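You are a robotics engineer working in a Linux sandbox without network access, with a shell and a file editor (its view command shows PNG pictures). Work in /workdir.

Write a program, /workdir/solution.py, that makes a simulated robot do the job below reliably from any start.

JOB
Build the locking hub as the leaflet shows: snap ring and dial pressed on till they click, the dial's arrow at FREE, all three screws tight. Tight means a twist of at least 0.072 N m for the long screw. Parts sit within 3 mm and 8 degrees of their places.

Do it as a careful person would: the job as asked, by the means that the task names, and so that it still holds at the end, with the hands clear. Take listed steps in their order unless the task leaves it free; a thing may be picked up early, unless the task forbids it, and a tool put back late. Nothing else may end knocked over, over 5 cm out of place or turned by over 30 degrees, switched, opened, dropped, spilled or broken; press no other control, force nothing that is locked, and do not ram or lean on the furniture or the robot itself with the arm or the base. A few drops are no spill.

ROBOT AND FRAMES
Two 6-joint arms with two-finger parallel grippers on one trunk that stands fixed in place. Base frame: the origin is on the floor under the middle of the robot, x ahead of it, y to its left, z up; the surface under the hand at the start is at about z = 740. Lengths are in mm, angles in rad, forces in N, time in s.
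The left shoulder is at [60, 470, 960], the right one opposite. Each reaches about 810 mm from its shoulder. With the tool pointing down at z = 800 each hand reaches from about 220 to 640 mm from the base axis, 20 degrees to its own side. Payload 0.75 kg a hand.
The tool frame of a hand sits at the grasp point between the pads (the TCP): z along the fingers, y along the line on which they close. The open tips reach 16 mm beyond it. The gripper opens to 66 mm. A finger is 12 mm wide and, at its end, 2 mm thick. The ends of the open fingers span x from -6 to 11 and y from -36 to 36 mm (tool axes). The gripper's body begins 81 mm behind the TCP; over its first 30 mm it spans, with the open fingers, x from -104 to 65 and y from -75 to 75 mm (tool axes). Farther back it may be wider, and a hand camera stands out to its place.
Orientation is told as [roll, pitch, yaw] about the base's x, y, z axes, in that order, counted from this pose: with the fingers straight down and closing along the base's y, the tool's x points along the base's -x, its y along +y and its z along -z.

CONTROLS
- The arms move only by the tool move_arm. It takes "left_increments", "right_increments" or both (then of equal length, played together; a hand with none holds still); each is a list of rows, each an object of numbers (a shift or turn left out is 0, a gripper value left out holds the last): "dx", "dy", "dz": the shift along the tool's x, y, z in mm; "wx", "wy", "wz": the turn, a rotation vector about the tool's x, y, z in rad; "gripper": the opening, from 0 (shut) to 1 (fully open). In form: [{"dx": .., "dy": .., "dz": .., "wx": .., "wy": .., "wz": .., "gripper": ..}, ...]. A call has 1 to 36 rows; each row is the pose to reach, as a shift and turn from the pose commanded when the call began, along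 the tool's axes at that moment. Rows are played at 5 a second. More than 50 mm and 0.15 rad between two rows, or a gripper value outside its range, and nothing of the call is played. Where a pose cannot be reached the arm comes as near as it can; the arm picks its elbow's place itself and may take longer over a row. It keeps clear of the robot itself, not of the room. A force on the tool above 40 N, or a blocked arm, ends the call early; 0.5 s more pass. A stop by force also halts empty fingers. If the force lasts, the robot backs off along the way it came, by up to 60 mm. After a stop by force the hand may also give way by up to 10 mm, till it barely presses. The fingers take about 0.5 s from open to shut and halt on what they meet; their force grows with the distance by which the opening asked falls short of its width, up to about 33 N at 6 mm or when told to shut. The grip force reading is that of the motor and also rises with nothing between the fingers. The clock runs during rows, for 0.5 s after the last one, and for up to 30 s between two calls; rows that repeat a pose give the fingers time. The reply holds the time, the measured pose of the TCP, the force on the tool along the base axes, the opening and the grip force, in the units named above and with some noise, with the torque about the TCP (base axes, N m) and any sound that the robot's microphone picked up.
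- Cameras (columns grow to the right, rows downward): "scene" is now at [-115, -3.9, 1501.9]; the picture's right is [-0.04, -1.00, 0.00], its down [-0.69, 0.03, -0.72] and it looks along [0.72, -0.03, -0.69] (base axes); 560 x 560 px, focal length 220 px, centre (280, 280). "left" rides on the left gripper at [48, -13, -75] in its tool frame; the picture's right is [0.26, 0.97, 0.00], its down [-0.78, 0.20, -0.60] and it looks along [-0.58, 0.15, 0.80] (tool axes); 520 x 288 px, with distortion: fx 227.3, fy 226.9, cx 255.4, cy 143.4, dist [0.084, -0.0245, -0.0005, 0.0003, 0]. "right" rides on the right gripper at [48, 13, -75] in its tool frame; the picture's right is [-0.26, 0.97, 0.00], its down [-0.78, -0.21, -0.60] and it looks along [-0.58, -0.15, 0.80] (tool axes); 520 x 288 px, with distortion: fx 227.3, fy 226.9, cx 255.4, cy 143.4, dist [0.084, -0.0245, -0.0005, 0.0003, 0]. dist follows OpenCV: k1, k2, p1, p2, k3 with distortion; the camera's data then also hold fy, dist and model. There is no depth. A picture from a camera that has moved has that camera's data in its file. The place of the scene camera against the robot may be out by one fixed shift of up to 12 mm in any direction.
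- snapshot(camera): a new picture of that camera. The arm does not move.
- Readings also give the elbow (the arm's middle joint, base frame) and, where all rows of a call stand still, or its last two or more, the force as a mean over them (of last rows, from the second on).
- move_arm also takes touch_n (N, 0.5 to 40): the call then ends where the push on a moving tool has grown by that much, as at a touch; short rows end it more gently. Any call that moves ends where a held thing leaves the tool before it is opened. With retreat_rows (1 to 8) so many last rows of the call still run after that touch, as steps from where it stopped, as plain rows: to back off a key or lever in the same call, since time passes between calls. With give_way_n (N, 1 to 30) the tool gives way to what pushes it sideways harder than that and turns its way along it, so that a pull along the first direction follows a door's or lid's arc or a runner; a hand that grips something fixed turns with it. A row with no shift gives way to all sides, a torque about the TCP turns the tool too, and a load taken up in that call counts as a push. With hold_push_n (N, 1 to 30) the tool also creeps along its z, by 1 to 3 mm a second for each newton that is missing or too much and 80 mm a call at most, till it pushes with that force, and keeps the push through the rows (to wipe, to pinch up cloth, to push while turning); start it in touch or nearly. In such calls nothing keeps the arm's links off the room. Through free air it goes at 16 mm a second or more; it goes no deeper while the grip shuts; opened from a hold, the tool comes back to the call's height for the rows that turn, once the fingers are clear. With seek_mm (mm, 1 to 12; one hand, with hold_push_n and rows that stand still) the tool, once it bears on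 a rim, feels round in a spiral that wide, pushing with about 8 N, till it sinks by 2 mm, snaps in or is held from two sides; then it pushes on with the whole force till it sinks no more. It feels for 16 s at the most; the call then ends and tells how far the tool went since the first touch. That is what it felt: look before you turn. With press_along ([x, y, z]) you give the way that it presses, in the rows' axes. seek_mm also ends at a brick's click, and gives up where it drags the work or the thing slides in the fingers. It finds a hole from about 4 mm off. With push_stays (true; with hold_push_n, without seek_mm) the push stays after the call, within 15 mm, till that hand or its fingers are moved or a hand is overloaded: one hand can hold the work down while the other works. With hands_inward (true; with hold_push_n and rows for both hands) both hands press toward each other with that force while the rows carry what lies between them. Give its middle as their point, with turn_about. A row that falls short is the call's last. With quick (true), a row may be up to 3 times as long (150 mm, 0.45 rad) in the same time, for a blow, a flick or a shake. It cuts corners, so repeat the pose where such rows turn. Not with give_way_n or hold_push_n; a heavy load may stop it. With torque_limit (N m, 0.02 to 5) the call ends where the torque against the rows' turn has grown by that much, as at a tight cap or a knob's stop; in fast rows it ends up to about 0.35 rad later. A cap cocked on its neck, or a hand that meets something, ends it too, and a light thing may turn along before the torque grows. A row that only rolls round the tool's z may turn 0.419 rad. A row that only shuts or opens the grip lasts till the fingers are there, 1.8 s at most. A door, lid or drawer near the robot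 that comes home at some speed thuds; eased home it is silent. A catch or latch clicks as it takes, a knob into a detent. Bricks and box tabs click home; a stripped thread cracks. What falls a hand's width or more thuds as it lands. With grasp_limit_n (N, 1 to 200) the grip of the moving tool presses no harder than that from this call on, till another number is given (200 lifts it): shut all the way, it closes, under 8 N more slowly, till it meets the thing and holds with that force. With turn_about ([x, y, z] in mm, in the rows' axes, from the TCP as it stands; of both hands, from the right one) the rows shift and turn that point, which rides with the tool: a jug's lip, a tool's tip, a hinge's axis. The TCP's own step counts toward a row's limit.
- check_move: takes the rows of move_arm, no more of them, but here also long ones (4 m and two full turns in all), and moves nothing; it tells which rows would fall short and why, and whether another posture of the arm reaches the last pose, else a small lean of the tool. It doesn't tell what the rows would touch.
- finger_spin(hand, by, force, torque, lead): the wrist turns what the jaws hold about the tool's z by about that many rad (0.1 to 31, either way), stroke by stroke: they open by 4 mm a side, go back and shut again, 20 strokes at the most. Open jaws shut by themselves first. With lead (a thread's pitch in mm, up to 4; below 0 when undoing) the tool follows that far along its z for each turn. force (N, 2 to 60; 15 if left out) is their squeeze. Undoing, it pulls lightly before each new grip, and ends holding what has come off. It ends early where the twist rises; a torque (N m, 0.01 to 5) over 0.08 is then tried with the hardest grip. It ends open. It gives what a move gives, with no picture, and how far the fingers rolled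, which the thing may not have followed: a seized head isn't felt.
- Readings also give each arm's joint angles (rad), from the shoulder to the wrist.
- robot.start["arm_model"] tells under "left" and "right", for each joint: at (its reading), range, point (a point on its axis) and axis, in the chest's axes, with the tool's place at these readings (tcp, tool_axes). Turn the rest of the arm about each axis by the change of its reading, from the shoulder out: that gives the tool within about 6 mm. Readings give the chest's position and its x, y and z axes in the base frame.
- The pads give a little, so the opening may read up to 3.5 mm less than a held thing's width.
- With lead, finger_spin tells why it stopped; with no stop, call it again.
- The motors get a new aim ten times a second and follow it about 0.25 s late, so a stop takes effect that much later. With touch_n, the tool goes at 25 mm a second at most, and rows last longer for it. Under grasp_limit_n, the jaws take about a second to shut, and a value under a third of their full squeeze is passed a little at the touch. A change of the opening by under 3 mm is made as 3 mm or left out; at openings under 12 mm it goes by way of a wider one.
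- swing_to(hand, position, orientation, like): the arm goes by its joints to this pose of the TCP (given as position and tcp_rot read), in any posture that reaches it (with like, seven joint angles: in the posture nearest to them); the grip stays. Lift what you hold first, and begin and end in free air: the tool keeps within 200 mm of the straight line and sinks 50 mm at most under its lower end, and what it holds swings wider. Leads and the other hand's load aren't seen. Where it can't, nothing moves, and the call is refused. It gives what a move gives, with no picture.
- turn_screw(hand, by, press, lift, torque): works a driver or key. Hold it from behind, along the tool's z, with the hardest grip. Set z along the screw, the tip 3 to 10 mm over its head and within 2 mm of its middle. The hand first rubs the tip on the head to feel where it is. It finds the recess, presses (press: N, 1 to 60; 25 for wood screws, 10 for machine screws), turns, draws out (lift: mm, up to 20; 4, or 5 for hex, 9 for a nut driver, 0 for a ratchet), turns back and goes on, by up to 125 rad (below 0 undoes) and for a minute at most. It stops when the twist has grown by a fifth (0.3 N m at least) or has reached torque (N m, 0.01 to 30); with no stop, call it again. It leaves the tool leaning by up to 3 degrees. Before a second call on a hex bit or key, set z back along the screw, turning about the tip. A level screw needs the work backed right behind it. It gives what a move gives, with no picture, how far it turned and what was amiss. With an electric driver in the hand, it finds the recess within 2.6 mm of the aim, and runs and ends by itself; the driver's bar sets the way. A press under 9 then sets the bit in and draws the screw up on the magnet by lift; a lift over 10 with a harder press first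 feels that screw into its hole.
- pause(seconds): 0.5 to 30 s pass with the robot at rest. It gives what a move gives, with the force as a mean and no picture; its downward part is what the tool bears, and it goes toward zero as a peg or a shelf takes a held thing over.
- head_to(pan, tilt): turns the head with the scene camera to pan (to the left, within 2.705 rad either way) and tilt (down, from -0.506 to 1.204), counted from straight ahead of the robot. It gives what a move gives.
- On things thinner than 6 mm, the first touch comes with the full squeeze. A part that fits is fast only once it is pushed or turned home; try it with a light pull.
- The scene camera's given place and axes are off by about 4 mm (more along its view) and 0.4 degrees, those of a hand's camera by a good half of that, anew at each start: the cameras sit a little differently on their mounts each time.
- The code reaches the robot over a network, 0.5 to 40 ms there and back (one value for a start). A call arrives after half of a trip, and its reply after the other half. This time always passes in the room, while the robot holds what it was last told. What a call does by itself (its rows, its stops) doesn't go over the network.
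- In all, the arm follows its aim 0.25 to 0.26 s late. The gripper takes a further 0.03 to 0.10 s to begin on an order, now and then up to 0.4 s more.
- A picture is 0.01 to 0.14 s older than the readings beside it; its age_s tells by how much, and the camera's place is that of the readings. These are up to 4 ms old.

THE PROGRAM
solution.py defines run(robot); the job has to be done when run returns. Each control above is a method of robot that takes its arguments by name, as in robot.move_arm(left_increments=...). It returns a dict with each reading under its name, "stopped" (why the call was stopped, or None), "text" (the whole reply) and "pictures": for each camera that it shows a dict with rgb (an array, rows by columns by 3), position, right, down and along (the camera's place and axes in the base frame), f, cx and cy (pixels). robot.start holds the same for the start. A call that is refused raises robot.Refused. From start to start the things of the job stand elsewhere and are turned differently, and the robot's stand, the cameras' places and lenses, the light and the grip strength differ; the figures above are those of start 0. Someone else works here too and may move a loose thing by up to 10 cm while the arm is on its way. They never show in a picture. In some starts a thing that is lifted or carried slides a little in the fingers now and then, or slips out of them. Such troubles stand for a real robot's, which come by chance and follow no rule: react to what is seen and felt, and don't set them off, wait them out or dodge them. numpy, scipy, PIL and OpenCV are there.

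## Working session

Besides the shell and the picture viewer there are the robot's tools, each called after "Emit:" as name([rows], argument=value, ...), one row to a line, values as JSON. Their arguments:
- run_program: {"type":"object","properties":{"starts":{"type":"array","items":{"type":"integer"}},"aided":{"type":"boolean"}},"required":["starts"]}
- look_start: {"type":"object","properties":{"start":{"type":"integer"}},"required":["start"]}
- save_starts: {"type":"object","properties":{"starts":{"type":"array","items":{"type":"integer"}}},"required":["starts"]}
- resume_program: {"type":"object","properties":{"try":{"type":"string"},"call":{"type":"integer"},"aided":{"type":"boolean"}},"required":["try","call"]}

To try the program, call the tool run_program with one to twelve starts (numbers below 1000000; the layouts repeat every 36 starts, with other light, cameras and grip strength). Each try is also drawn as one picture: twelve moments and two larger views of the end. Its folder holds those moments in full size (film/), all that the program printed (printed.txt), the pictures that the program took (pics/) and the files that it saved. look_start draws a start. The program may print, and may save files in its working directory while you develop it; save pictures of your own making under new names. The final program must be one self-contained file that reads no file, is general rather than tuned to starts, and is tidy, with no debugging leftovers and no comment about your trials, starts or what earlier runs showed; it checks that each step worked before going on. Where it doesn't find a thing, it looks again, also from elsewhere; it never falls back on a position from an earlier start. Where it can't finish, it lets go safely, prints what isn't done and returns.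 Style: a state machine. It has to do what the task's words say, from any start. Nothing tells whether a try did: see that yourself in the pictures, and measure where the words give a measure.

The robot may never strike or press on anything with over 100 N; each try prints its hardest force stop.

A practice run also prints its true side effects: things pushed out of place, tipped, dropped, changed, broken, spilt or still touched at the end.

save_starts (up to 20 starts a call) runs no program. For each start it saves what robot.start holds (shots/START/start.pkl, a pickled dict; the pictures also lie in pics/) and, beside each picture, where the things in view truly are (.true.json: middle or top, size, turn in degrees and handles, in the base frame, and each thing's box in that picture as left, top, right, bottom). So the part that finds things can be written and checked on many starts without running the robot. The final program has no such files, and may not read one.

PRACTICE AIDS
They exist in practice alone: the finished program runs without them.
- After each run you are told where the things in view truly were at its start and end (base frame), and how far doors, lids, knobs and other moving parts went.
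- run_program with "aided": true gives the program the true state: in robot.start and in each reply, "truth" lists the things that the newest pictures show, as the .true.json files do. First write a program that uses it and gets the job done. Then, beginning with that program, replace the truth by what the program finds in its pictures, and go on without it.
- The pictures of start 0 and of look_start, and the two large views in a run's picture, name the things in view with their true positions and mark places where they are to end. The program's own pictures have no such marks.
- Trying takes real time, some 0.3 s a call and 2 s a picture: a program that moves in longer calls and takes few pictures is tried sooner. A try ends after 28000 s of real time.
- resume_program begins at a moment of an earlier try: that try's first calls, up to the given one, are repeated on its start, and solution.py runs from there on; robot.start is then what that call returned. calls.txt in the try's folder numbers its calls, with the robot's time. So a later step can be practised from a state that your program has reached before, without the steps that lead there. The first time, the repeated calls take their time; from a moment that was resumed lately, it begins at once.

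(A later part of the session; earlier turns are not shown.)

```bash
cd /workdir && cat src/f_plan.py src/h_work.py | tail -n +401; cat src/i_survey.py
```

```text
        """The first move of the best way to bring a part home: at once, or set down once or twice on the way."""
        grips, worth, lifts = all_grips(part)

        def turned(E):
            return np.array([np.roll(E, -k, 1) for k in range(len(HEADINGS))])

        def both(A, B, allowed=lifts):
            return np.where((np.minimum(A, B) >= 0) & allowed, np.minimum(A, B) + 0.15 * np.maximum(A, B) + worth, -9)

        def best(value, step=1, spot=None, dragged=False):
            value = value + self.whim(value.shape) / 2 + self.whim((2, 1, 1))
            k, side, heading, j = np.unravel_index(value.argmax(), value.shape)
            place = None if spot is None else spot @ TURNS[k]
            return Move(value.max(), self.arms[side], grips[heading, j], HEADINGS[k * step], place, dragged)

        here = self.comfort(part, part.pose @ grips, self.lift(part) + 5, part.opening)
        here = np.minimum(here, np.maximum(here - 1.2 * abs((part.pose @ grips)[..., 2, 1]), 0))
        step = max(1, round(part.period / HEADINGS[1]))
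        homes = turned(self.comfort(part, self.goal(part, part.free) @ grips, part.entry - part.free + 25, part.span + 4))[::step]
        moves = [best(both(here, homes), step)]
        if moves[0].worth < 1.5 and part.shape is not SCREW:
            slides = not lifts.all() and part.pose[2, 3] < TABLE + 4
            spots = [(spot, dragged) for dragged in (False, True)[:1 + slides] for spot in self.free_spots(part, dragged)]
            tables = [turned(self.comfort(part, spot @ grips, 30, part.opening)) for spot, _ in spots]
            last = [both(E, homes.max(0)).max((1, 2, 3)) for E in tables]
            slight = (abs(wrap(HEADINGS - yaw_of(part.pose))) < 0.6)[:, None, None, None]
            for (spot, dragged), E, end in zip(spots, tables, last):
                first = both(here, E, slight if dragged else lifts)
                further = [(E, end), max(zip(tables, last), key=lambda pair: pair[1].max())]
                later = np.array([max(np.minimum(both(A, B).max((1, 2, 3)), e).max() for B, e in further) for A in E])
                toil = dragged * norm((spot - part.pose)[:2, 3]) / 1000
                for cost, onward in ((0.35 + toil, end[:, None, None, None]), (0.7 + toil, later[:, None, None, None])):
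                    moves.append(best(np.minimum(first, onward) + 0.1 * (first + onward - 4) - cost, 1, spot, dragged))
        return best_move(moves)

    def raising(self, part, T):
        """The first move for a rod that lies at T: slantwise to the hub or to stand on the table, or else to lie handier."""
        grips, moves = lying_grips(part, T), []
        slantwise = grips[:, 2, 2] < -0.48

        def comfort(places, lift=30.0):
            return self.comfort(part, places[:, None] @ grips, lift, part.opening)

        def low(places):
            E = comfort(places)
            return E + 0.7 * (E >= 0)

        release = part.free + max(part.low - min(map(tips_height, grips[slantwise])), 0)
        homes = np.where(slantwise, comfort(self.goal(part, release) @ TURNS, part.entry - release + 25), -1)
        here, options = low(T[None]), [(0.0, [None] * len(TURNS), homes)]
        for spot in self.free_spots(part, False):
            places = np.array([part.laid(turn[:3, :3] @ T[:3, :3], spot[:3, 3]) for turn in TURNS])
            onward = np.minimum(low(places), homes.max(1, keepdims=True)).max((0, 2))
            options.append((0.7, places, np.minimum(low(places), onward[:, None])))
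            if part.shape is PIN:
                options.append((0.4, spot @ TURNS, np.where(slantwise, comfort(spot @ TURNS), -1)))
        for cost, places, E in options:
            value = np.where(np.minimum(here, E) >= 0, np.minimum(here, E) + 0.15 * (here + E - 4), -9) - cost
            value += 0.6 * -grips[:, 2, 2] * slantwise + self.whim(value.shape) / 2
            side, k, j = np.unravel_index(value.argmax(), value.shape)
            moves.append(Move(value.max(), self.arms[side], grips[j], HEADINGS[k], places[k]))
        return best_move(moves)

    def shove_along(self, part, way):
        """The longest and handiest push along a direction that the shut fingertips can give a part."""
        middle, points, others = part.hull(part.pose).mean(0), hand_points(0.0), self.blocks(part)
        steps, moves = np.outer(np.arange(-part.radius - 45, 60, SHOVE_STEP), way), []
        rooms = gaps(middle + steps[steps @ way > 0], others[1:]).min(1) - part.radius
        most = np.append(rooms < min(rooms[0] - 2.0, 6.0), True).argmax()
        for arm, turn, lean in product(self.arms, np.arange(-0.6, 0.61, 0.15), LEANS[1::2] if most > 6 else []):
            T = pinch_pose(middle + UP * 0.2 * part.height, arm.azimuth(middle) + turn, lean)
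            poses = shifted(np.tile(T, (len(steps), 1, 1)), steps)
            poses = poses[max((clearance(poses, points, [self.outline(part)]) < 6.0).argmax() - 1, 0):][:most]
            comfort = ease(arm, poses, 20, points, others, self.hub())
            count = np.append(comfort < 0, True).argmax()
            if count > 6:
                moves.append(Move(count / 10 + comfort[:count].mean() - 0.3 * lean, arm, inv(part.pose) @ poses[0],
                                  place=shifted(part.pose, way * (SHOVE_STEP * (count - 1) - SHOVE_GAP))))
        return best_move(moves)

    def shoving(self, part):
        """For a part that no hand can take: the push that leaves it best placed."""
        start, moves = part.pose, [self.shove_along(part, polar(1.0, angle)) for angle in HEADINGS[::2]]
        for move in moves:
            if move.arm:
                part.pose, remoteness = move.place, min(norm(move.place[:3, 3] - arm.shoulder) for arm in self.arms)
                move.worth, part.pose = max(self.route(part).worth, -0.8) + 0.1 * move.worth + 1 - remoteness / 500, start
        return best_move(moves)

    def way_down(self, arm, grip):
        """The handiest place at which the held part can be stood on the table with this grip."""
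        part, moves = arm.held.part, []
        for spot in self.free_spots(part, False):
            comfort = ease(arm, spot @ TURNS @ grip, 30, hand_points(part.opening), self.surroundings(), self.hub())
            moves.append(Move(comfort.max() + self.whim(), arm, grip, 0.0, spot @ TURNS[comfort.argmax()]))
        return best_move(moves)

    def finger_stroke(self, screw):
        """The hand and the poses with which the fingers turn a screw farthest in one stroke."""
        T = self.goal(screw, OVER_COVER - screw.low)
        points, blocks = hand_points(FINGER_GAP), self.surroundings()
        strokes = [(arm, lean, longest_arc(arm, swing(arm, T, grip_pose(screw, 0, lean)), points, blocks, 4.0))
                   for arm in self.arms for lean in LEANS[2:]]
        arm, _, poses = max(strokes, key=lambda stroke: min(SWING_STEP * len(stroke[2]), 2.0) - stroke[1] + self.whim())
        say('  stroke', arm.side, 'lean', _, 'span', round(np.degrees(SWING_STEP * len(poses))))
        return arm, poses[max(len(poses) // 2 - 18, 0):][:36]

    def driver_grip(self, screws):
        """The grip on the driver with which it is likeliest to get these screws tight."""
        driver, blocks, moves = self.driver, self.surroundings(self.driver), []
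        for arm in self.arms:
            for lean in np.arange(0.3, 1.16, 0.05):
                grips = np.array([grip_pose(driver, heading, lean) for heading in HEADINGS])
                comfort = ease(arm, driver.pose @ grips, 50, hand_points(driver.opening), blocks, self.hub())
                arcs = [longest_arc(arm, swing(arm, self.goal(screw, driver.entry), grips[0], DRIVER_TIP),
                                    hand_points(driver.span), blocks) for screw in screws]
                for grip, value in zip(grips[comfort > 0], comfort[comfort > 0]):
                    odds = [screw.prospect(yaw_of(arc[0] @ inv(grip)), SWING_STEP * len(arc))
                            for screw, arc in zip(screws, arcs) if len(arc)]
                    worth = sum(odds) + max(odds, default=0) + 0.2 * min(value, 1.4) - 0.3 * lean
                    moves.append(Move(worth + self.whim() / 6, arm, grip))
        return best_move(moves)

    def driver_arc(self, arm):
        """The tool's poses with which the held driver can sweep clockwise on its screw, and the driver's turn at each."""
        poses = swing(arm, self.goal(self.driver, self.driver.entry), inv(arm.held.pose), DRIVER_TIP)
        poses = longest_arc(arm, poses, hand_points(arm.width), self.surroundings())
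        return poses, np.array([yaw_of(T @ arm.held.pose) for T in poses])

    def lift(self, part):
        """How far a part must rise to be clear of what it stands in or on."""
        blocks = np.array(self.blocks(part))
        under = gaps(np.r_[part.pose[:2, 3], TABLE - 1], blocks) < 0
        return max(20.0, blocks[under, 6].max() + 8.0 - part.pose[2, 3])

    def goal(self, part, height, turn=0.0):
        """The pose of a part that is lined up with its mate, at a height over the flange."""
        mate = next((other for other in self.fitted if other.shape is part.mate), self.base)
        frame = self.base.pose if mate is self.base else mate.pose @ inv(mate.home)
        place = apply(frame, [*part.home[:2, 3], part.entry])
        return pose([place[0], place[1], FLANGE + height], rot_z(yaw_of(self.base.pose) + turn))

    def vantage(self, arm, part, R):
        """Poses with about these axes from which the hand's camera sees a part a little from the side, the best first."""
        blocks, clutter, hull = self.blocks(), Clutter(self.blocks(part)), part.hull(part.pose)
        P = np.vstack([hull[1::2], 0.3 * hull[::2] + 0.7 * hull[1::2], 0.7 * hull[::2] + 0.3 * hull[1::2]])
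        top, views = apply(part.pose, [0, 0, (0.5 if lying(part.pose) else 0.8) * part.height]), []
        for turn, nod, side, ahead in product((0, 0.5, -0.5), (0, 0.3, 0.55), (45, -45), (0, 14)):
            axes = rot_z(turn) @ R @ rot_y(nod)
            T = watch_pose(arm, axes, top + axes @ [-ahead, side, 0], 135 + part.radius, blocks)
            seen = np.mean([arm.sees(T, P + shift) for shift in 5 * np.vstack([np.eye(3), -np.eye(3)])], 0)
            seen = (seen * ~clutter.hides(P, apply(T, arm.mount[:3, 3]))).mean()
            views.append((abs(turn) + 0.8 * nod + T[2, 3] / 100 - 4 * seen - 0.1 * min(arm.slack(T), 0) + 3 * self.whim(), T))
        return ranked(views)

    def views_down(self, arm, point):
        """Poses from which a hand's camera looks down on a point from close by, each with how far it is from plumb."""
        points, blocks, views = hand_points(OPENING), self.blocks(), []
        for heading, lean, ahead in product(HEADINGS[::2], np.arange(-1.0, 0.5, 0.1), (-18, 0, 18)):
            R, sight = tool_axes(heading, lean), np.array([ahead, 0.0, 38.0]) - arm.mount[:3, 3]
            T = pose(point - R @ (arm.mount[:3, 3] + sight), R)
            views.append((np.arccos(-unit(sight) @ R[2]) + 0.001 * abs(ahead) + self.whim() / 3, T))
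        return [(cost, T) for cost, T in views if arm.slack(T) > 4 and clearance(T, points, blocks) > 8]

    def posts(self, arm, target, unlike=None):
        """Where the other hand can watch this one at work on a point, the best first; maybe unlike a camera's place."""
        eye, points, blocks = arm.partner, hand_points(OPENING)[::2, :3], self.blocks(arm.held and arm.held.part)
        hand = apply(arm.tool, points)
        hand, spindle, posts = np.vstack([hand, hand + UP * 50, hand - UP * 25]), [self.hub()[2]], []
        off_centre = norm((target - self.base.pose[:3, 3])[:2]) > 8
        for distance in (200, 225, 250, 300):
            for turn, lean, T in viewpoints(eye, (target + self.base.pose[:3, 3]) / 2, distance, blocks):
                room, ray = cdist(apply(T, points), hand).min(), unit(apply(T, eye.mount[:3, 3]) - target)
                crosswise = abs(unit(ray[:2]) @ arm.tool[:2, 1])
                hidden = off_centre and gaps(target + ray * np.arange(15, 60, 5)[:, None], spindle).min() < 8
                worth = min(room, 62) / 10 + 2 * crosswise - 2 * hidden - 2 * abs(lean - 0.45) - 0.4 * abs(turn) - distance / 80
                if unlike is not None:
                    worth += 8 * min(norm(ray - unit(unlike - target)), 0.7)
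                posts.append((3 * self.whim() - worth, T))
        return ranked(posts)


# ---------------------------------------------------------------- finding things

FAR_VIEWS = [(0.0, 0.0, 210), (-0.8, 0.3, 210), (0.8, 0.3, 210), (0.0, 0.45, 300)]
NEAR_VIEWS = [(0.0, 0.6, 150), (-0.8, 0.3, 150), (0.8, 0.3, 150)]
OVERLOOKS = [(200, 560, 0.25), (200, 490, 0.8), (200, 350, 0.25), (200, 210, 0.25), (200, 70, 0.8), (200, 70, 0.25),
             (330, 70, -0.3), (400, 140, -0.3), (470, 210, -0.3), (470, 140, 0.8), (470, 280, 0.8), (470, 350, -0.3),
             (470, 420, -0.3), (470, 490, -0.3), (330, 490, -0.3), (330, 350, -0.3)]
CELL = 3.0
TILE = 20
GRID = np.stack(np.meshgrid(np.arange(170, 900, CELL), np.arange(-760, 760, CELL), TABLE, indexing="ij"), -1)[:, :, 0]
FAR_OFF = np.array([1.5, 1.5, 1.5, 0.006, 0.006, 0.006])
RESTING = np.array([6.0, 6.0, 3.0, 0.012, 0.012, 0.15])
IN_HOLDER = np.array([6.0, 6.0, 3.0, 0.04, 0.04, 0.03])
LEANING = np.array([6.0, 6.0, 4.0, 0.1, 0.1, 0.15])
TILTS = [rot_exp(polar(tilt, a)) for tilt in (0.22, 0.48) for a in np.arange(8) * np.pi / 4]


def view_worth(picture, P):
    """How well a picture shows these points: best from near and from above, and not at all if they are hidden."""
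    ray = picture.pose[:3, 3] - P
    distance = np.linalg.norm(ray, axis=-1)
    return picture.clear(picture.project(P)) * (ray[..., 2] / distance) * np.minimum(300.0 / distance, 1.3) ** 2


def best_views(pictures, P, count=3, hiding=()):
    """The few pictures that show some points best and well; one at least."""
    views = []
    for picture in pictures:
        worth = view_worth(picture, P)
        for other in hiding if worth.any() else ():
            worth = worth * (1 - 0.7 * other.shape.hides(P, picture.pose[:3, 3]))
        views.append((-worth.mean() * (worth > 0).mean() * (worth.max() > 0.15), picture))
    return ranked(views)[:np.clip(sum(cost < -0.03 for cost, _ in views), 1, count)]


def table_colour(pictures, middle):
    """The commonest colour of the table round a point, as one camera sees it."""
    P = GRID[::4, ::4][np.linalg.norm((GRID[::4, ::4] - middle) / [200, 450, 1e3], np.inf, -1) < 1]
    worth = np.array([view_worth(picture, P) for picture in pictures])
    tones = np.array([sample(picture.tones, picture.project(P[None]))[0] for picture in pictures])
    tones = tones[worth.argmax(0), np.arange(len(P))][worth.max(0) > 0.2]
    alike = cdist(*[tones - 0.8 * (tones @ LIGHT)[:, None]] * 2) < 4.0
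    return np.median(tones[alike[alike.sum(1).argmax()]], 0)


def table_maps(pictures, middle):
    """Tells for the grid where it has the colour of the table round a point, where that of wood, and where edges show.
< truncated lines 230-241 >
...  alike &= abs(light - np.median(np.append(light[alike], 0))) < 30.0
        edgy = np.hypot(*picture.slopes).max(-1) * (picture.blocked == 0) > 3.0
        marks = np.float32(np.dstack([alike, change @ BLUE < -28.0, ndimage.maximum_filter(edgy, 9)]))
        votes = votes + counts * np.moveaxis(sample(marks, picture.project(GRID)), -1, 0)
    return votes > np.array([0.6, 0.6, 0.45])[:, None, None] * good.sum(0)


def table_margin(bare):
    """How far the grid's points lie inside the table's edge."""
    patches, _ = ndimage.label(ndimage.binary_opening(bare, iterations=4))
    largest = patches == np.bincount(patches[patches > 0]).argmax()
    inside = cv2.fillConvexPoly(np.zeros(bare.shape, np.uint8), cv2.convexHull(cv2.findNonZero(np.uint8(largest))), 1)
    return CELL * ndimage.distance_transform_edt(np.pad(inside, 1))[1:-1, 1:-1]


def footprint(mask, half, turns, allowed):
    """The pose of the rectangle on the table that a mask over the grid fills best, with none of it round about."""
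    ticks = np.arange(-int(norm(half) / CELL) - 5, int(norm(half) / CELL) + 6) * CELL
    P, found = np.stack(np.meshgrid(ticks, ticks, -1e3, indexing="ij"), -1)[:, :, 0], []
    for turn in turns:
        depth = gaps(P, [block(pose(R=rot_z(turn)), 0.0, half=half)])[..., 0]
        inside, outside = (depth > -25) & (depth < -2), (depth > 2) & (depth < 12)
        value = allowed * cv2.filter2D(mask.astype(np.float32), -1, inside / inside.sum() - outside / outside.sum())
        found.append((-value.max(), pose(GRID.reshape(-1, 3)[value.argmax()], rot_z(turn))))
    return ranked(found)[0]


def likely_places(shape, attitudes, pictures, floor, wanted, count):
    """The poses over the wanted points of the grid at which a shape's outline lies best on the pictures' edges."""
    value = np.zeros((len(attitudes), 3, *wanted.shape))
    for row, column in product(range(0, wanted.shape[0], TILE), range(0, wanted.shape[1], TILE)):
        tile = np.s_[row:row + TILE, column:column + TILE]
        P = floor[tile][wanted[tile]]
        for (j, picture), (k, A) in product(enumerate(best_views(pictures, P) if len(P) else []), enumerate(attitudes)):
            value[k, j][tile][wanted[tile]] = agreement(shape, picture, shifted(A, P.mean(0)), P - P.mean(0))
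    value = np.sort(ndimage.maximum_filter(value, (1, 1, 3, 3)) + 0.1 * value, 1)
    value = 0.65 * value[:, 2] + 0.35 * value[:, 1]
    best = value.max(0) * wanted
    tops = np.argwhere((best == ndimage.maximum_filter(best, 9)) & (best > 0.15))
    return ranked((-best[i, j], shifted(attitudes[value[:, i, j].argmax()], floor[i, j])) for i, j in tops)[:count]


def rod_bonus(fit, rod):
    """What adds to a rod's score: lying, it is not of wood and its edges end with it; a pin that stands is dark."""
    views = {view: view.pose @ fit.between(view, rod) for view in fit.poses if isinstance(view, Picture)}
    axis = np.arange(3, 24, 3)[None, :, None] * UP
    tones = np.array([np.median(sample(view.tones, view.project(apply(T, axis)))[0], 0) for view, T in views.items()])
    if lying(fit.poses[rod]):
        length = rod.shape.tubes[0, 5] + 4.0
        onward = np.mean([agreement(rod.shape, view, T, np.outer([-length, length], T[:3, 2])) for view, T in views.items()], 0)
        return -0.25 * np.mean(tones @ BLUE < -15.0) - max(onward.max() - 0.12, 0)
    return (rod.shape is PIN) * (0.35 * np.mean(abs(tones @ LIGHT + 52.0) < 16.0) - 0.2)


def confirm(shape, pictures, guesses, span, sigmas, period=0.0, hiding=()):
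    """The score and the pose of a shape near some guesses, by the pictures that show that place best."""
    outline, count = shape.outline(1e3 * UP + 300.0), 5 if shape is PIN else 3
    views, found = best_views(pictures, apply(guesses[0], outline[::5, :3]), count, hiding), []
    for start in spots(shape, views[:1], guesses, span, sigmas, period, 3 + len(guesses) // 4, hiding)[:4] + guesses[:1]:
        thing = Thing(shape, start)
        doubts = {thing: doubt(sigmas, thing, pose(start[:3, 3])), **{view: doubt(FAR_OFF, view, start) for view in views}}
        fit = Fit([thing], views, doubts, (4, 2), hiding=hiding)
        found.append((fit.score(least=0.4 * count * len(outline)) + rod_bonus(fit, thing), fit.poses[thing]))
    return best_of(found)


class Survey(Bench):
    """Finds the base, the parts and what they stand on, in pictures from the hands' cameras."""

    def __init__(self, robot):
        super().__init__(robot)
        self.area, self.stores = None, {}

    def overlook(self, arm, x, y, heading=0.25):
        """A picture from high over a place on the arm's side of the table; after a setback, from a little elsewhere."""
        T = pose([x + abs(120 * self.whim()), -arm.sign * (y + abs(200 * self.whim())), 965], tool_axes(heading * arm.sign, 0))
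        self.use(arm)
        self.travel(arm, arm.leant(T, arm.mount[:3, 3]), OPENING)
        return arm.look(arm.partner)

    def find_base(self):
        """Looks for the base from over the table, from one place after another; tells which arm saw it."""
        for (x, y), arm in product(((220, 130), (360, 130), (300, 320)), self.arms):
            picture = self.overlook(arm, x, y)
            guesses = [pose([x + 210, -arm.sign * (y - 110), FLANGE], rot_z(turn)) for turn in (0, 0.09, -0.09)]
            score, found = spot(BASE, [picture], guesses, 160, [15, 15, 15, 0.07, 0.07, 0.1], tries=10)
            say('base pic', picture.index, 'score %.2f' % score, untwist(found) * DEG)
            if score > SEEN:
                self.base.pose, self.sightings = pose([*found[:2, 3], FLANGE], rot_z(yaw_of(found))), []
                return arm
        raise Trouble("the base is not found")

    def gauge(self, arm, wishes, base_doubt=1e-3):
        """Measures an arm's errors by looking at the base from several sides."""
        self.use(arm)
        for wish in wishes:
            known = any(hand is arm for hand, *_ in self.sightings)
            views = [(abs(np.array([turn, lean, distance]) - wish) @ [1, 2, 0.012] + self.whim(), T)
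                     for distance in range(150, 331, 30)
                     for turn, lean, T in viewpoints(arm, self.base.pose[:3, 3], distance, self.blocks())]
            self.travel(arm, ranked(views), OPENING)
            span, sigmas = (16, [6, 6, 6, 0.04, 0.04, 0.04]) if known else (60, [20, 20, 15, 0.08, 0.08, 0.1])
            self.locate(arm, arm.look(), arm.q, span, sigmas)
            self.calibrate(base_doubt)
        if sum(hand is arm for hand, *_ in self.sightings) < 3:
            raise Trouble("the base is not seen well")

    def survey(self):
        """Looks over the whole table, and finds what stands on it."""
        for arm in self.arms:
            arm.set_trim(np.eye(4))
        pictures = [self.overlook(arm, *place) for arm in self.arms for place in OVERLOOKS]
        bare, wood, edgy = table_maps(pictures, self.base.pose[:3, 3])
        if not self.find_fixtures(pictures, bare, wood) and not self.floors:
            raise Trouble("the board and the screws' holder are not found")
        self.find_parts(pictures, edgy)

    def find_fixtures(self, pictures, bare, wood):
        """Finds the table's edge, the board, the screws' holder and the leaflet; tells whether it did."""
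        margin, turns, sigmas = table_margin(bare), np.arange(-1.55, 1.6, 0.05), [10, 10, 2, 0.005, 0.005, 0.05]
        guess = footprint(wood & (margin > 0), (75, 100), turns, margin > 50)
        first, board = best_of(confirm(BOARD, pictures, [guess @ pose(R=rot_z(turn))], 16, sigmas) for turn in (0, np.pi))
        beside = gaps(GRID, [block(board, FLANGE, half=(75, 100))])[..., 0] > 10
        guess = footprint(wood & beside & (margin > 0), (30, 70), turns, margin > 50)
        second, holder = confirm(HOLDER, pictures, [guess @ pose(R=rot_z(turn)) for turn in (0, 0.08, -0.08)], 25, sigmas)
        behind = (margin > 0) & (GRID[..., 0] > self.base.pose[0, 3] + 150)
        leaflet = footprint(~bare, (96, 210), np.arange(-0.5, 0.51, 0.04), behind)
        say('fixtures %.2f %.2f' % (first, second), *[np.r_[T[:3, 3], np.degrees(yaw_of(T))] for T in (board, holder, leaflet)])
        self.found = board, holder, leaflet
        if min(first, second) < SEEN:
            return False
        board, holder = (pose([*T[:2, 3], TABLE], rot_z(yaw_of(T))) for T in (board, holder))
        self.stores = {WASHER: [board @ pose([-35, 10, 24])], SNAP_RING: [board @ pose([-40, -60, 24])],
                       PIN: [board @ pose([x, 69.6, 12]) for x in (-35.4, 35.4)],
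                       SCREW: [holder @ pose([0, y, 12]) for y in (-40, 0, 40)]}
        self.floors = [block(board, TABLE + 12, half=(75, 100)), block(board @ pose([0, 70, 0]), TABLE + 18, half=(50, 14)),
                       block(self.stores[WASHER][0], TABLE + 24, 11), block(self.stores[SNAP_RING][0], TABLE + 24, 8),
                       block(holder, TABLE + 12, half=(30, 70))]
        self.holders[SCREW] = block(holder, TABLE + 52, half=(15, 60))
        self.tall = [block(leaflet, TABLE + 53 * (k + 1), half=(105 - 17 * k, 230)) for k in range(5)]
        self.area, sparse = (margin > 10) & (GRID[..., 0] < 780), np.s_[::5, ::5]
        self.tabletop, self.margin = GRID[sparse][self.area[sparse]], margin[sparse][self.area[sparse]]
        return True

    def others(self, part):
        """What a part cannot stand in the midst of."""
        known = [other for other in (*self.parts, self.driver) if other.pose is not None and other is not part]
        holders = [holder for shape, holder in self.holders.items() if shape is not part.shape]
        return [block(self.base.pose, FLANGE + 33, 14), *self.tall, *holders, *map(self.outline, known)]

    def possible(self, part, T):
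        hull = part.hull(T)
        if lying(T) and gaps(hull.mean(0), self.grounds()[1:]).min() < 1.5:
            return False
        on_hub = part.dropped and hull[:, 2].min() > FLANGE - 3
        return on_hub or gaps(np.r_[hull.mean(0)[:2], TABLE], self.others(part)).min() > 0.4 * part.radius

    def in_store(self, part, T):
        return any(norm((T - store)[:3, 3]) < 9 and not lying(T) for store in self.stores.get(part.shape, []))

    def credit(self, part, T):
        """What adds to the score of a part's pose: that its store is there, less the times that it was doubted there."""
        return 0.15 * self.in_store(part, T) - 0.12 * sum(norm((part.hull(T).mean(0) - place)[:2]) < 10 for place in part.doubted)

    def weigh_up(self, part, pictures, guesses, floor):
        """The scores and the poses of a part near some guesses. Beside a step, it may lean on that."""
        hiding = [Clutter(self.blocks(part))]
        found = [confirm(part.shape, pictures, [T], 9, LEANING if part.leans(T) else RESTING, part.period, hiding) for T in guesses]
        found = [(score + self.credit(part, T), T) for score, T in found if self.possible(part, T)]
        for k, T in enumerate(ranked((-score, T) for score, T in found if score > 0.18)[:4]):
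            place = part.hull(T).mean(0)
            heights = floor[np.hypot(*(floor - place)[..., :2].T).T < part.radius + 22][:, 2]
            if np.ptp(heights) > 0 and not part.rod and (k == 0 or best_of(found)[0] < SURE):
                guesses = [part.laid(R, [*place[:2], heights.min()]) for R in TILTS]
                score, S = confirm(part.shape, pictures, guesses, 15, LEANING, part.period, hiding)
                found += [(score - 0.04, S)] * bool(part.leans(S) and self.possible(part, S))
        return found

    def seek_on_hub(self, part, pictures):
        """The scores and the poses of a part that may have fallen on the hub."""
        axes = part.attitudes()[-1] if part.rod else [np.eye(3), *TILTS]
        places = [self.base.pose[:3, 3] + UP * height for height in np.arange(part.entry, max(part.entry - 30, -3), -7.0)]
        return [confirm(part.shape, pictures, [part.laid(R, place) for R in axes], 48, LEANING, part.period) for place in places]

    def follow_lead(self, part):
        """Takes a part to be at the next place at which it may have been seen."""
        part.leads = [T for T in part.leads if self.possible(part, T)]
        part.pose = part.leads.pop(0) if part.leads else None
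        if part is self.driver and part.pose is not None:
            self.holders[DRIVER] = block(part.pose, TABLE + 40, 36)

    def doubt_place(self, part, gone=False):
        """Lets the other places at which a part may have been seen have their turn, and this one last or not at all."""
        part.doubted += [part.hull(part.pose).mean(0)] * part.rod
        if part.leads or gone:
            part.leads += [part.pose] * (not gone)
            self.follow_lead(part)

    def find_parts(self, pictures, edgy):
        """Finds each loose part: where it was, or else, the large ones first, in its store or anywhere on the table."""
        grounds, to_edge = self.grounds(), CELL * ndimage.distance_transform_edt(~edgy)
        floor = GRID + UP * np.where(gaps(GRID - UP, grounds) < 0, grounds[:, 6] - TABLE, 0).max(-1, keepdims=True)
        for part in self.loose():
            score, T = best_of(self.weigh_up(part, pictures, [] if part.pose is None else [part.pose], floor))
            if part.pose is not None: say(' expected', part.name, '%.2f' % score); part.score = score
            part.pose = T if score > SEEN else None
        for part in sorted((part for part in self.loose() if part.pose is None), key=lambda part: -part.radius):
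            wanted = self.area & (to_edge < part.radius) & (gaps(GRID, self.others(part)).min(-1) > 0.5 * part.radius)
            found = self.weigh_up(part, pictures, self.stores.get(part.shape, []), floor)
            for axes in part.attitudes():
                if best_of(found)[0] < SURE:
                    attitudes = [part.laid(R, np.zeros(3)) for R in axes]
                    places = likely_places(part.shape, attitudes, pictures, floor, wanted, 6 + len(axes))
                    found += self.weigh_up(part, pictures, places, floor)
            if part.dropped and best_of(found)[0] < SURE:
                found += self.seek_on_hub(part, pictures)
            part.leads, least = [], max(UNSEEN, best_of(found)[0] - 0.25)
            for T in ranked((-score, T) for score, T in found if score > least):
                if len(part.leads) < 5 and all(norm((T - lead)[:2, 3]) > 12 for lead in part.leads):
                    part.leads.append(T)
            if best_of(found)[0] > SEEN:
                self.follow_lead(part)
            part.score = best_of(found)[0]; say(' sought', part.name, '%.2f' % part.score, len(part.leads), None if part.pose is None else (np.round(part.pose[:3, 3]), round(np.degrees(tilt_of(part.pose)))), '' if part.pose is None else truth_of(self, part, part.pose))
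        for part in self.loose():
            if part.pose is None:
                self.follow_lead(part)
```

```bash
cd /workdir && sed -n 1,340p src/k_job.py
```

```text
# ---------------------------------------------------------------- the job

IN_HAND = np.array([2.5, 0.5, 2.5, 0.02, 0.1, 0.04])
AT_HUB = np.array([1.5, 1.5, 1.2, 0.006, 0.006, 0.006])
STILL = np.array([0.4, 0.4, 0.4, 0.002, 0.002, 0.002])
IN_PLACE = np.array([0.8, 0.8, 0.6, 0.008, 0.008, 0.02])
SLIDES = [(0, 0, 0), (0, 0, 0.12), (0, 0, -0.12), (0, 0, 0.24), (0, 0, -0.24), (-1.5, 3, 0), (1.5, -3, 0)]
WIDE_SLIDES = list(product((-4, 0, 4), (-5, 0, 5), (-0.5, -0.33, -0.16, 0, 0.16, 0.33, 0.5)))
NUDGES = np.array([(-0.5, 0, 0), (-1.5, 0.6, 0), (-1.5, -0.6, 0), (0.3, 0, 0), (-2.3, 0, 0), (-0.7, 1.2, 0), (-0.7, -1.2, 0)])
BODY_TOP = 34.0
TWISTS = (0.14, 0.08)
DRIVER_PUSH = 9.0
PATIENCE = 14


class Job(Survey):
    """The state machine. Each state is a method that returns the next one.

    part: what is being worked on. move: how it is taken next. attempt: the move that last brought it to the hub.
    screw: the one that the driver is set on.
    """

    def __init__(self, robot):
        super().__init__(robot)
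        self.part, self.move, self.attempt, self.screw = None, None, None, None
        self.post, self.driver_rest = np.zeros(3), None

    def slack_screws(self):
        return [part for part in self.parts if part.shape is SCREW and not part.tight]

    def progress(self):
        self.setbacks, self.attempt = 0, None
        mark_point(self, 'c%d%s' % (len(self.fitted), 't' * (3 - len(self.slack_screws()))))

    # -- measuring

    def in_hand(self, arm, pictures, things=(), doubts=(), hiding=()):
        """Fits the held part, with whatever else is given; the first picture is from the holding hand."""
        part, grip, fits = arm.held.part, arm.tool @ pose(PINCH), []
        if not arm.holds():
            raise Trouble("the %s has left the fingers" % part.name)
        part.pose = arm.tool @ arm.held.pose
        doubts = {**dict(doubts), part: doubt(IN_HAND, part, grip) + doubt([0, 0, 0, 0, 0, 0.05])}
        for slides in (SLIDES, WIDE_SLIDES):
            starts = [grip @ twist([x, 0, z, 0, turn, 0]) @ inv(grip) @ part.pose for x, z, turn in slides]
            fits += [Fit([*things, part], pictures, doubts, starts={part: start}, riding={part: pictures[0]}, hiding=hiding)
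                     for start in starts]
            fit = max(fits, key=lambda fit: fit.score(part) + fit.score())
            if fit.score(part) > 0.5:
                break
        held = keep_turn(part, arm.mount @ fit.between(pictures[0], part), arm.held.pose)
        say('  hand pics', [p.index for p in pictures], 'part', np.array([fit.score(part, p) for p in pictures]), 'hub', np.array([[fit.score(t, p) for p in pictures] for t in things]).ravel(), 'w', arm.width, 'slid', np.round(untwist(inv(arm.held.pose) @ held) * DEG, 1))
        note(fit)
        arm.held.pose, part.pose = held if fit.score(part) > UNSEEN else arm.held.pose, None
        return fit

    def take_bearings(self, arm):
        """Sets an arm's belief of its place by a look at the hub; tells whether the hub was seen."""
        other = arm.partner
        held = [Thing(other.held.part.shape, other.tool @ other.held.pose)] if other.held else []
        camera = self.locate(arm, arm.look(other), arm.q, 14, [6, 6, 6, 0.03, 0.03, 0.03], held)
        if camera is not None:
            self.calibrate()
            arm.set_trim(camera @ inv(arm.tool @ arm.mount))
        return camera is not None

    def watch(self, arm, target, unlike=None):
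        """Takes the other hand to where it can watch this one at work on a point."""
        eye = arm.partner
        for _ in range(3):
            self.travel(eye, self.posts(arm, target, unlike), OPENING)
            if self.take_bearings(eye):
                self.post = eye.tool[:3, 3]
                return
            unlike = apply(eye.tool, eye.mount[:3, 3])
        raise Trouble("the hub is not seen from the side")

    def watched(self, arm):
        return norm(arm.partner.tool[:3, 3] - self.post) < 15.0

    def stereo(self, arm, earlier=()):
        """Pictures of the hub from both hands, what it is known by, the doubts about all these, and the rest of it."""
        pictures, (marks, rest) = [arm.look(), *earlier, arm.partner.look(arm)], self.landmarks()
        doubts = {mark: doubt(IN_PLACE) for mark in marks if mark.shape in (CAM, COVER)}
        doubts.update({picture: doubt(STILL if k else AT_HUB, picture, self.base.pose) for k, picture in enumerate(pictures)})
        return pictures, marks, doubts, rest

    def adopt(self, arm, fit, pictures, marks):
        """Takes over what a fit tells of the cameras' places and of the parts on the hub."""
        for hand, picture in ((arm, pictures[0]), (arm.partner, pictures[-1])):
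            hand.set_trim(fit.poses[picture] @ inv(picture.pose) @ hand.trim)
        for mark in marks:
            if fit.score(mark) > SEEN:
                mark.pose = fit.poses[mark]

    def sight(self, arm, earlier=()):
        """Measures the held part against the hub; tells how well it shows in all, and from the side."""
        pictures, marks, doubts, rest = self.stereo(arm, earlier)
        fit = self.in_hand(arm, pictures, marks, doubts, rest)
        self.adopt(arm, fit, pictures, marks)
        say('    off', np.round(self.offset(arm.tool @ arm.held.pose, 0) * DEG, 1), 'cams', *[np.round(untwist(inv(self.base.pose) @ fit.poses[p] @ inv(p.pose) @ self.base.pose) * DEG, 1) for p in pictures], truth_of(self, self.part, arm.tool @ arm.held.pose))
        return fit.score(self.part), fit.score(self.part, pictures[-1])

    def first_sight(self, arm):
        """Measures the held part over its mate: from a second side too, if the first one does not tell enough."""
        target = self.goal(self.part, self.part.entry)[:3, 3]
        self.watch(arm, target)
        if self.part is self.driver or min(self.sight(arm)) < FAINT:
            earlier = arm.partner.look(arm)
            self.watch(arm, target, earlier.pose[:3, 3])
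            if self.sight(arm, [earlier])[0] < UNSEEN:
                raise Trouble("the %s is not seen in the fingers" % self.part.name)

    def offset(self, T, height):
        """How far a pose of the part is from the one over its mate at this height."""
        return untwist(inv(self.goal(self.part, height, self.move.turn) @ self.part.nose) @ T @ self.part.nose)

    # -- handling

    def holding_at(self, T):
        """The tool's pose that gives the held part this pose, or comes as near to that as the reach allows."""
        arm, held = self.move.arm, self.move.arm.held
        pivot = rot_log((held.pose @ self.move.grip)[:3, :3])
        noses = [pose(held.nose(), rot_exp(-share * pivot) @ held.pose[:3, :3]) for share in np.linspace(0, 1, 9)]
        poses = [arm.leant(T @ held.part.nose @ inv(nose), held.nose()) for nose in noses]
        return next((S for S in poses if arm.slack(S) > -20), poses[0])

    def aim(self, height):
        """The tool's pose with the held part over its mate, at a height over the flange."""
        return self.holding_at(self.goal(self.part, height, self.move.turn))

    def lower(self, aside=(0, 0, 0)):
        """Lowers the held part on its mate as far as the fingers can follow it; tells its height over the flange."""
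        arm, part = self.move.arm, self.part
        release = part.free + max(part.low - tips_height(inv(arm.held.pose)), 0)
        T = shifted(self.aim(part.entry), np.array(aside) - UP * part.entry)
        return arm.sink(T, arm.held.nose(), release, part.push)

    def enter(self):
        """Sets the held part on its mate till the pictures show it lined up and in; tells its height over the flange."""
        arm, part = self.move.arm, self.part
        depth, short = min(4.5, part.entry - part.free), 4.0 if part.rod else 3.0
        self.first_sight(arm)
        for k, nudge in enumerate(min(depth / 2, 1) * NUDGES):
            T, point = shifted(self.aim(part.entry), rot_z(arm.azimuth(arm.tool[:3, 3])) @ nudge), arm.held.nose()
            way = arm.approach(T, point, 0.55, short)
            arm.follow([way(height) for height in np.linspace(short, -depth - 0.5, 5)[1:]], free=False)
            say('    stroke', arm.miss(T, point) @ rot_z(arm.azimuth(arm.tool[:3, 3])))
            arm.sink(T, point, 1.5 - depth, 3.0)
            seen, _ = self.sight(arm)
            off = self.offset(arm.tool @ arm.held.pose, 0)
            play = 3.5 if part.rod and off[2] < part.entry - 2.5 else part.play + 0.12 * k
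            if seen > UNSEEN and norm(off[:2]) < play and norm(off[3:5]) < part.sway:
                height = self.lower() if part.shape is PIN else off[2]
                if height < part.entry - depth + 2.7 or part is self.driver:
                    return height
        raise Trouble("the %s does not go in" % part.name)

    def let_go(self, arm):
        """Opens the fingers round the held part, and takes the hand off it."""
        part = arm.held.part
        arm.relax()
        part.pose, arm.held = arm.tool @ arm.held.pose, None
        arm.grip(min(arm.width + 6, OPENING), 3)
        arm.rise(part.hull(part.pose)[:, 2].max() - tips_height(arm.tool) + 14)

    def leave(self):
        """Lets the part go at the place on the table that it was brought to."""
        place = self.move.place
        self.let_go(self.move.arm)
        self.part.pose = pose([*self.part.pose[:2, 3], place[2, 3]], place[:3, :3])
        self.setbacks += 0.5

    # -- states: getting ready

    def prepare(self):
        """Measures the cameras and the arms, and finds everything."""
        for arm in self.arms:
            if not arm.learn_camera():
                self.overlook(arm, 260, 330)
                arm.learn_camera()
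        first = self.find_base()
        for arm in (first, first.partner):
            self.gauge(arm, FAR_VIEWS, 25.0)
        self.survey()
        for arm in self.arms:
            self.gauge(arm, NEAR_VIEWS)
        mark_point(self, 'c0')
        return self.choose

    def search(self):
        """Looks for what is missing: on the table, and then on the hub if it has been there."""
        self.survey()
        if self.part.pose is not None:
            return self.plan
        self.setbacks += 2
        return self.inspect if self.attempt else self.choose

    def choose(self):
        """Takes up the next step of the leaflet."""
        self.part = next((part for part in self.parts if part not in self.fitted), None)
        if self.part is None or self.setbacks > PATIENCE:
            return self.finish
        if self.part.shape is DIAL and self.slack_screws():
            self.part = next((screw for screw in self.slack_screws() if screw.cross is None), self.driver)
            if self.part is not self.driver:
                return self.run_down if self.part.owed > 0 else self.study
        if self.part.pose is None:
            return self.search
        if self.part is self.driver and self.driver.cross is None:
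            return self.study
        on_hub = self.attempt and norm((self.part.pose - self.goal(self.part, 0))[:2, 3]) < 12 and not lying(self.part.pose)
        return self.inspect if on_hub else self.plan

    # -- states: taking a part

    def plan(self):
        """Chooses the hand and the grip."""
        part = self.part
        part.pose = self.grounded(part)
        part.low = part.lowest if self.in_store(part, part.pose) else max(part.lowest, 0.8)
        if part.shape is SCREW:
            part.mate = COVER
        if part is self.driver:
            self.move = self.driver_grip(self.slack_screws())
        elif lying(part.pose):
            ends = [part.pose, part.pose @ pose([0, 0, part.height], rot_x(np.pi))][:1 + (part.shape is PIN)]
            self.move, part.pose = max(((self.raising(part, T), T) for T in ends), key=lambda pair: pair[0].worth)
        else:
            self.move = self.route(part)
        if self.move.worth < -1:
            return self.shove
        say('PLAN', part.name, self.move.arm.side, 'worth %.2f' % self.move.worth, 'at', np.round(part.pose[:3, 3]), 'tilt %.2f' % tilt_of(part.pose), 'lean %.2f' % np.arccos(-self.move.grip[2, 2]), 'heading', round(np.degrees(heading_of(part.pose @ self.move.grip))), 'turn', round(np.degrees(self.move.turn)), None if self.move.place is None else self.move.place[:2, 3], self.move.dragged, 't', round(REC.t))
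        return self.close_in

    def shove(self):
        """Pushes a part that no hand can take to where one can."""
        part = self.part
        loose = part.pose[2, 3] < FLANGE - 5 and part is not self.driver and not self.in_store(part, part.pose)
        move = self.shoving(part) if loose and not part.leads else NO_MOVE
        if not move.arm:
            self.doubt_place(part)
            raise Trouble("no hand can take the " + part.name)
        say('SHOVE', part.name, move.arm.side, 'worth %.2f' % move.worth, part.pose[:3, 3], move.place[:3, 3], 'lean %.2f' % np.arccos(-move.grip[2, 2]))
        arm, T, way = move.arm, part.pose @ move.grip, unit((move.place - part.pose)[:3, 3])
        self.use(arm)
        arm.set_trim(np.eye(4))
        self.travel(arm, shifted(T, UP * 20), 0.0)
        arm.line(T, 5.0)
        arm.line(shifted(move.place @ move.grip, SHOVE_GAP * way), 5.0, free=False)
        arm.line(shifted(arm.tool, -SHOVE_GAP * way), 4.0)
        arm.rise(30)
        part.pose = move.place
        self.setbacks += 1
        return self.choose

    def way_up(self):
        """The direction from which the fingers come to the part."""
        return self.part.pose[:3, 2] if self.part.leans(self.part.pose) else UP

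    def close_in(self):
        """Measures the part from beside it and from just over it."""
        part, arm, grip = self.part, self.move.arm, self.move.grip
        self.use(arm)
        arm.set_trim(np.eye(4))
        self.travel(arm, self.vantage(arm, part, (part.pose @ grip)[:3, :3]), OPENING)
        first, clutter, before = arm.look(), [Clutter(self.blocks(part))], part.pose
        sigmas = IN_HOLDER if part is self.driver else LEANING if part.leans(before) else RESTING
        score, found = spot(part.shape, [first], [before], 18, sigmas, part.period * (part.cross is None), hiding=clutter)
        say('  first pic', first.index, 'score %.2f' % score, np.round(untwist(inv(part.pose) @ keep_turn(part, found, part.pose)) * DEG, 1), truth_of(self, part, found))
        note_pose(first, part.shape, found)
        if score < FAINT:
            self.doubt_place(part, gone=True)
            raise Trouble("the %s is not where it was" % part.name)
        part.pose = keep_turn(part, found, before)
        change = untwist(inv(before) @ part.pose)
        if norm(change[3:]) > 0.2 or norm(change[:2]) > 10:
            self.setbacks += 1
            return self.plan if self.setbacks <= PATIENCE else self.finish
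        T, up = part.pose @ grip, self.way_up()
        self.travel(arm, shifted(T, up * ((part.hull(part.pose) @ up).max() - (apply(T, PAD) @ up).min() + 16)))
        second, ray = arm.look(), unit(part.pose[:3, 3] - first.pose[:3, 3])
        doubts = {part: doubt(sigmas * [0.7, 0.7, 1, 1, 1, 0.6], part, pose(part.pose[:3, 3])),
                  first: doubt(STILL, first, part.pose)}
        fit = max((Fit([part], [first, second], doubts, (6, 4, 2), {part: shifted(part.pose, ray * depth)}, hiding=clutter)
                   for depth in np.arange(-16, 17, 4)), key=lambda fit: fit.score(first) + fit.score(second))
        say('  second pic', second.index, 'score', np.array([fit.score(first), fit.score(second)]), np.round(untwist(inv(part.pose) @ fit.poses[part]) * DEG, 1), fit.poses[part][:3, 3])
        note(fit)
        if min(fit.score(first), fit.score(second)) < UNSEEN or fit.score() < FAINT:
            self.doubt_place(part)
            raise Trouble("the two views of the %s do not agree" % part.name)
        part.pose = keep_turn(part, fit.poses[part], part.pose)
        return self.pick

    def pick(self):
        """Takes the part and lifts it."""
        part, arm, grip = self.part, self.move.arm, self.move.grip
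        T, flat, dragged = part.pose @ grip, lying(part.pose), self.move.dragged
        bearing = 8.0 if part.shape is COVER else 4.0 * (flat or part.low > part.lowest)
        span = 5.0 if flat and part.shape is SCREW else part.span
        arm.grip(part.opening, 1)
        way = arm.approach(T, PINCH, 0.8 if part.shape is COVER else 1.2, 8.0, 18.0, self.way_up())
        arm.follow([way(height) for height in (6, 4, 2, 0)], free=not bearing)
        if bearing:
            arm.press(shifted(T, UP * (arm.miss(T, PINCH)[2] - 1.0)), PINCH, -UP * bearing, rows=2)
        say('  miss', arm.miss(T, PINCH))
        if arm.grip(0, grasp_limit_n=10.0 if dragged else part.squeeze):
            arm.grip(0)
        if bearing and not dragged:
            arm.relax()
        say('  width', arm.width, 'force', arm.squeeze)
        shallow = part.shape is COVER and arm.width < 39.6 and not dragged
        if abs(arm.width - span + 1.0) > np.clip(0.22 * span, 1.7, 3.5) + 2.5 * dragged or arm.squeeze < 4.0 or shallow:
            self.doubt_place(part)
            raise Trouble("the fingers missed the " + part.name)
        held = inv(arm.tool) @ part.pose
        held[1, 3] -= apply(held @ grip, PINCH)[1]
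        lift, arm.held, part.pose = self.lift(part), Hold(part, held, arm.width), None
        part.leads, part.dropped = [], False
        if dragged:
            return self.drag
        if part is self.driver:
            self.driver_rest, part.cross, self.setbacks = (arm.q, held), None, self.setbacks + 1
        arm.rise(lift)
        self.in_hand(arm, [arm.look()])
        return self.next_screw if part is self.driver else self.insert if self.move.place is None else self.set_down

    def drag(self):
        """Draws the part over the table to where it can be lifted."""
        arm = self.move.arm
        T = self.move.place @ inv(arm.held.pose)
        path = arm.line_path(arm.tool, shifted(T, UP * (arm.tool[2, 3] - 1.0 - T[2, 3])), 6.0)
        if arm.sweep(map(arm.true_pose, path), PINCH, -UP * 4.0):
            self.move.place = pose(self.move.place[:3, 3], rot_z(yaw_of(arm.tool @ arm.held.pose)))
        self.leave()
        return self.choose

    def set_down(self):
```

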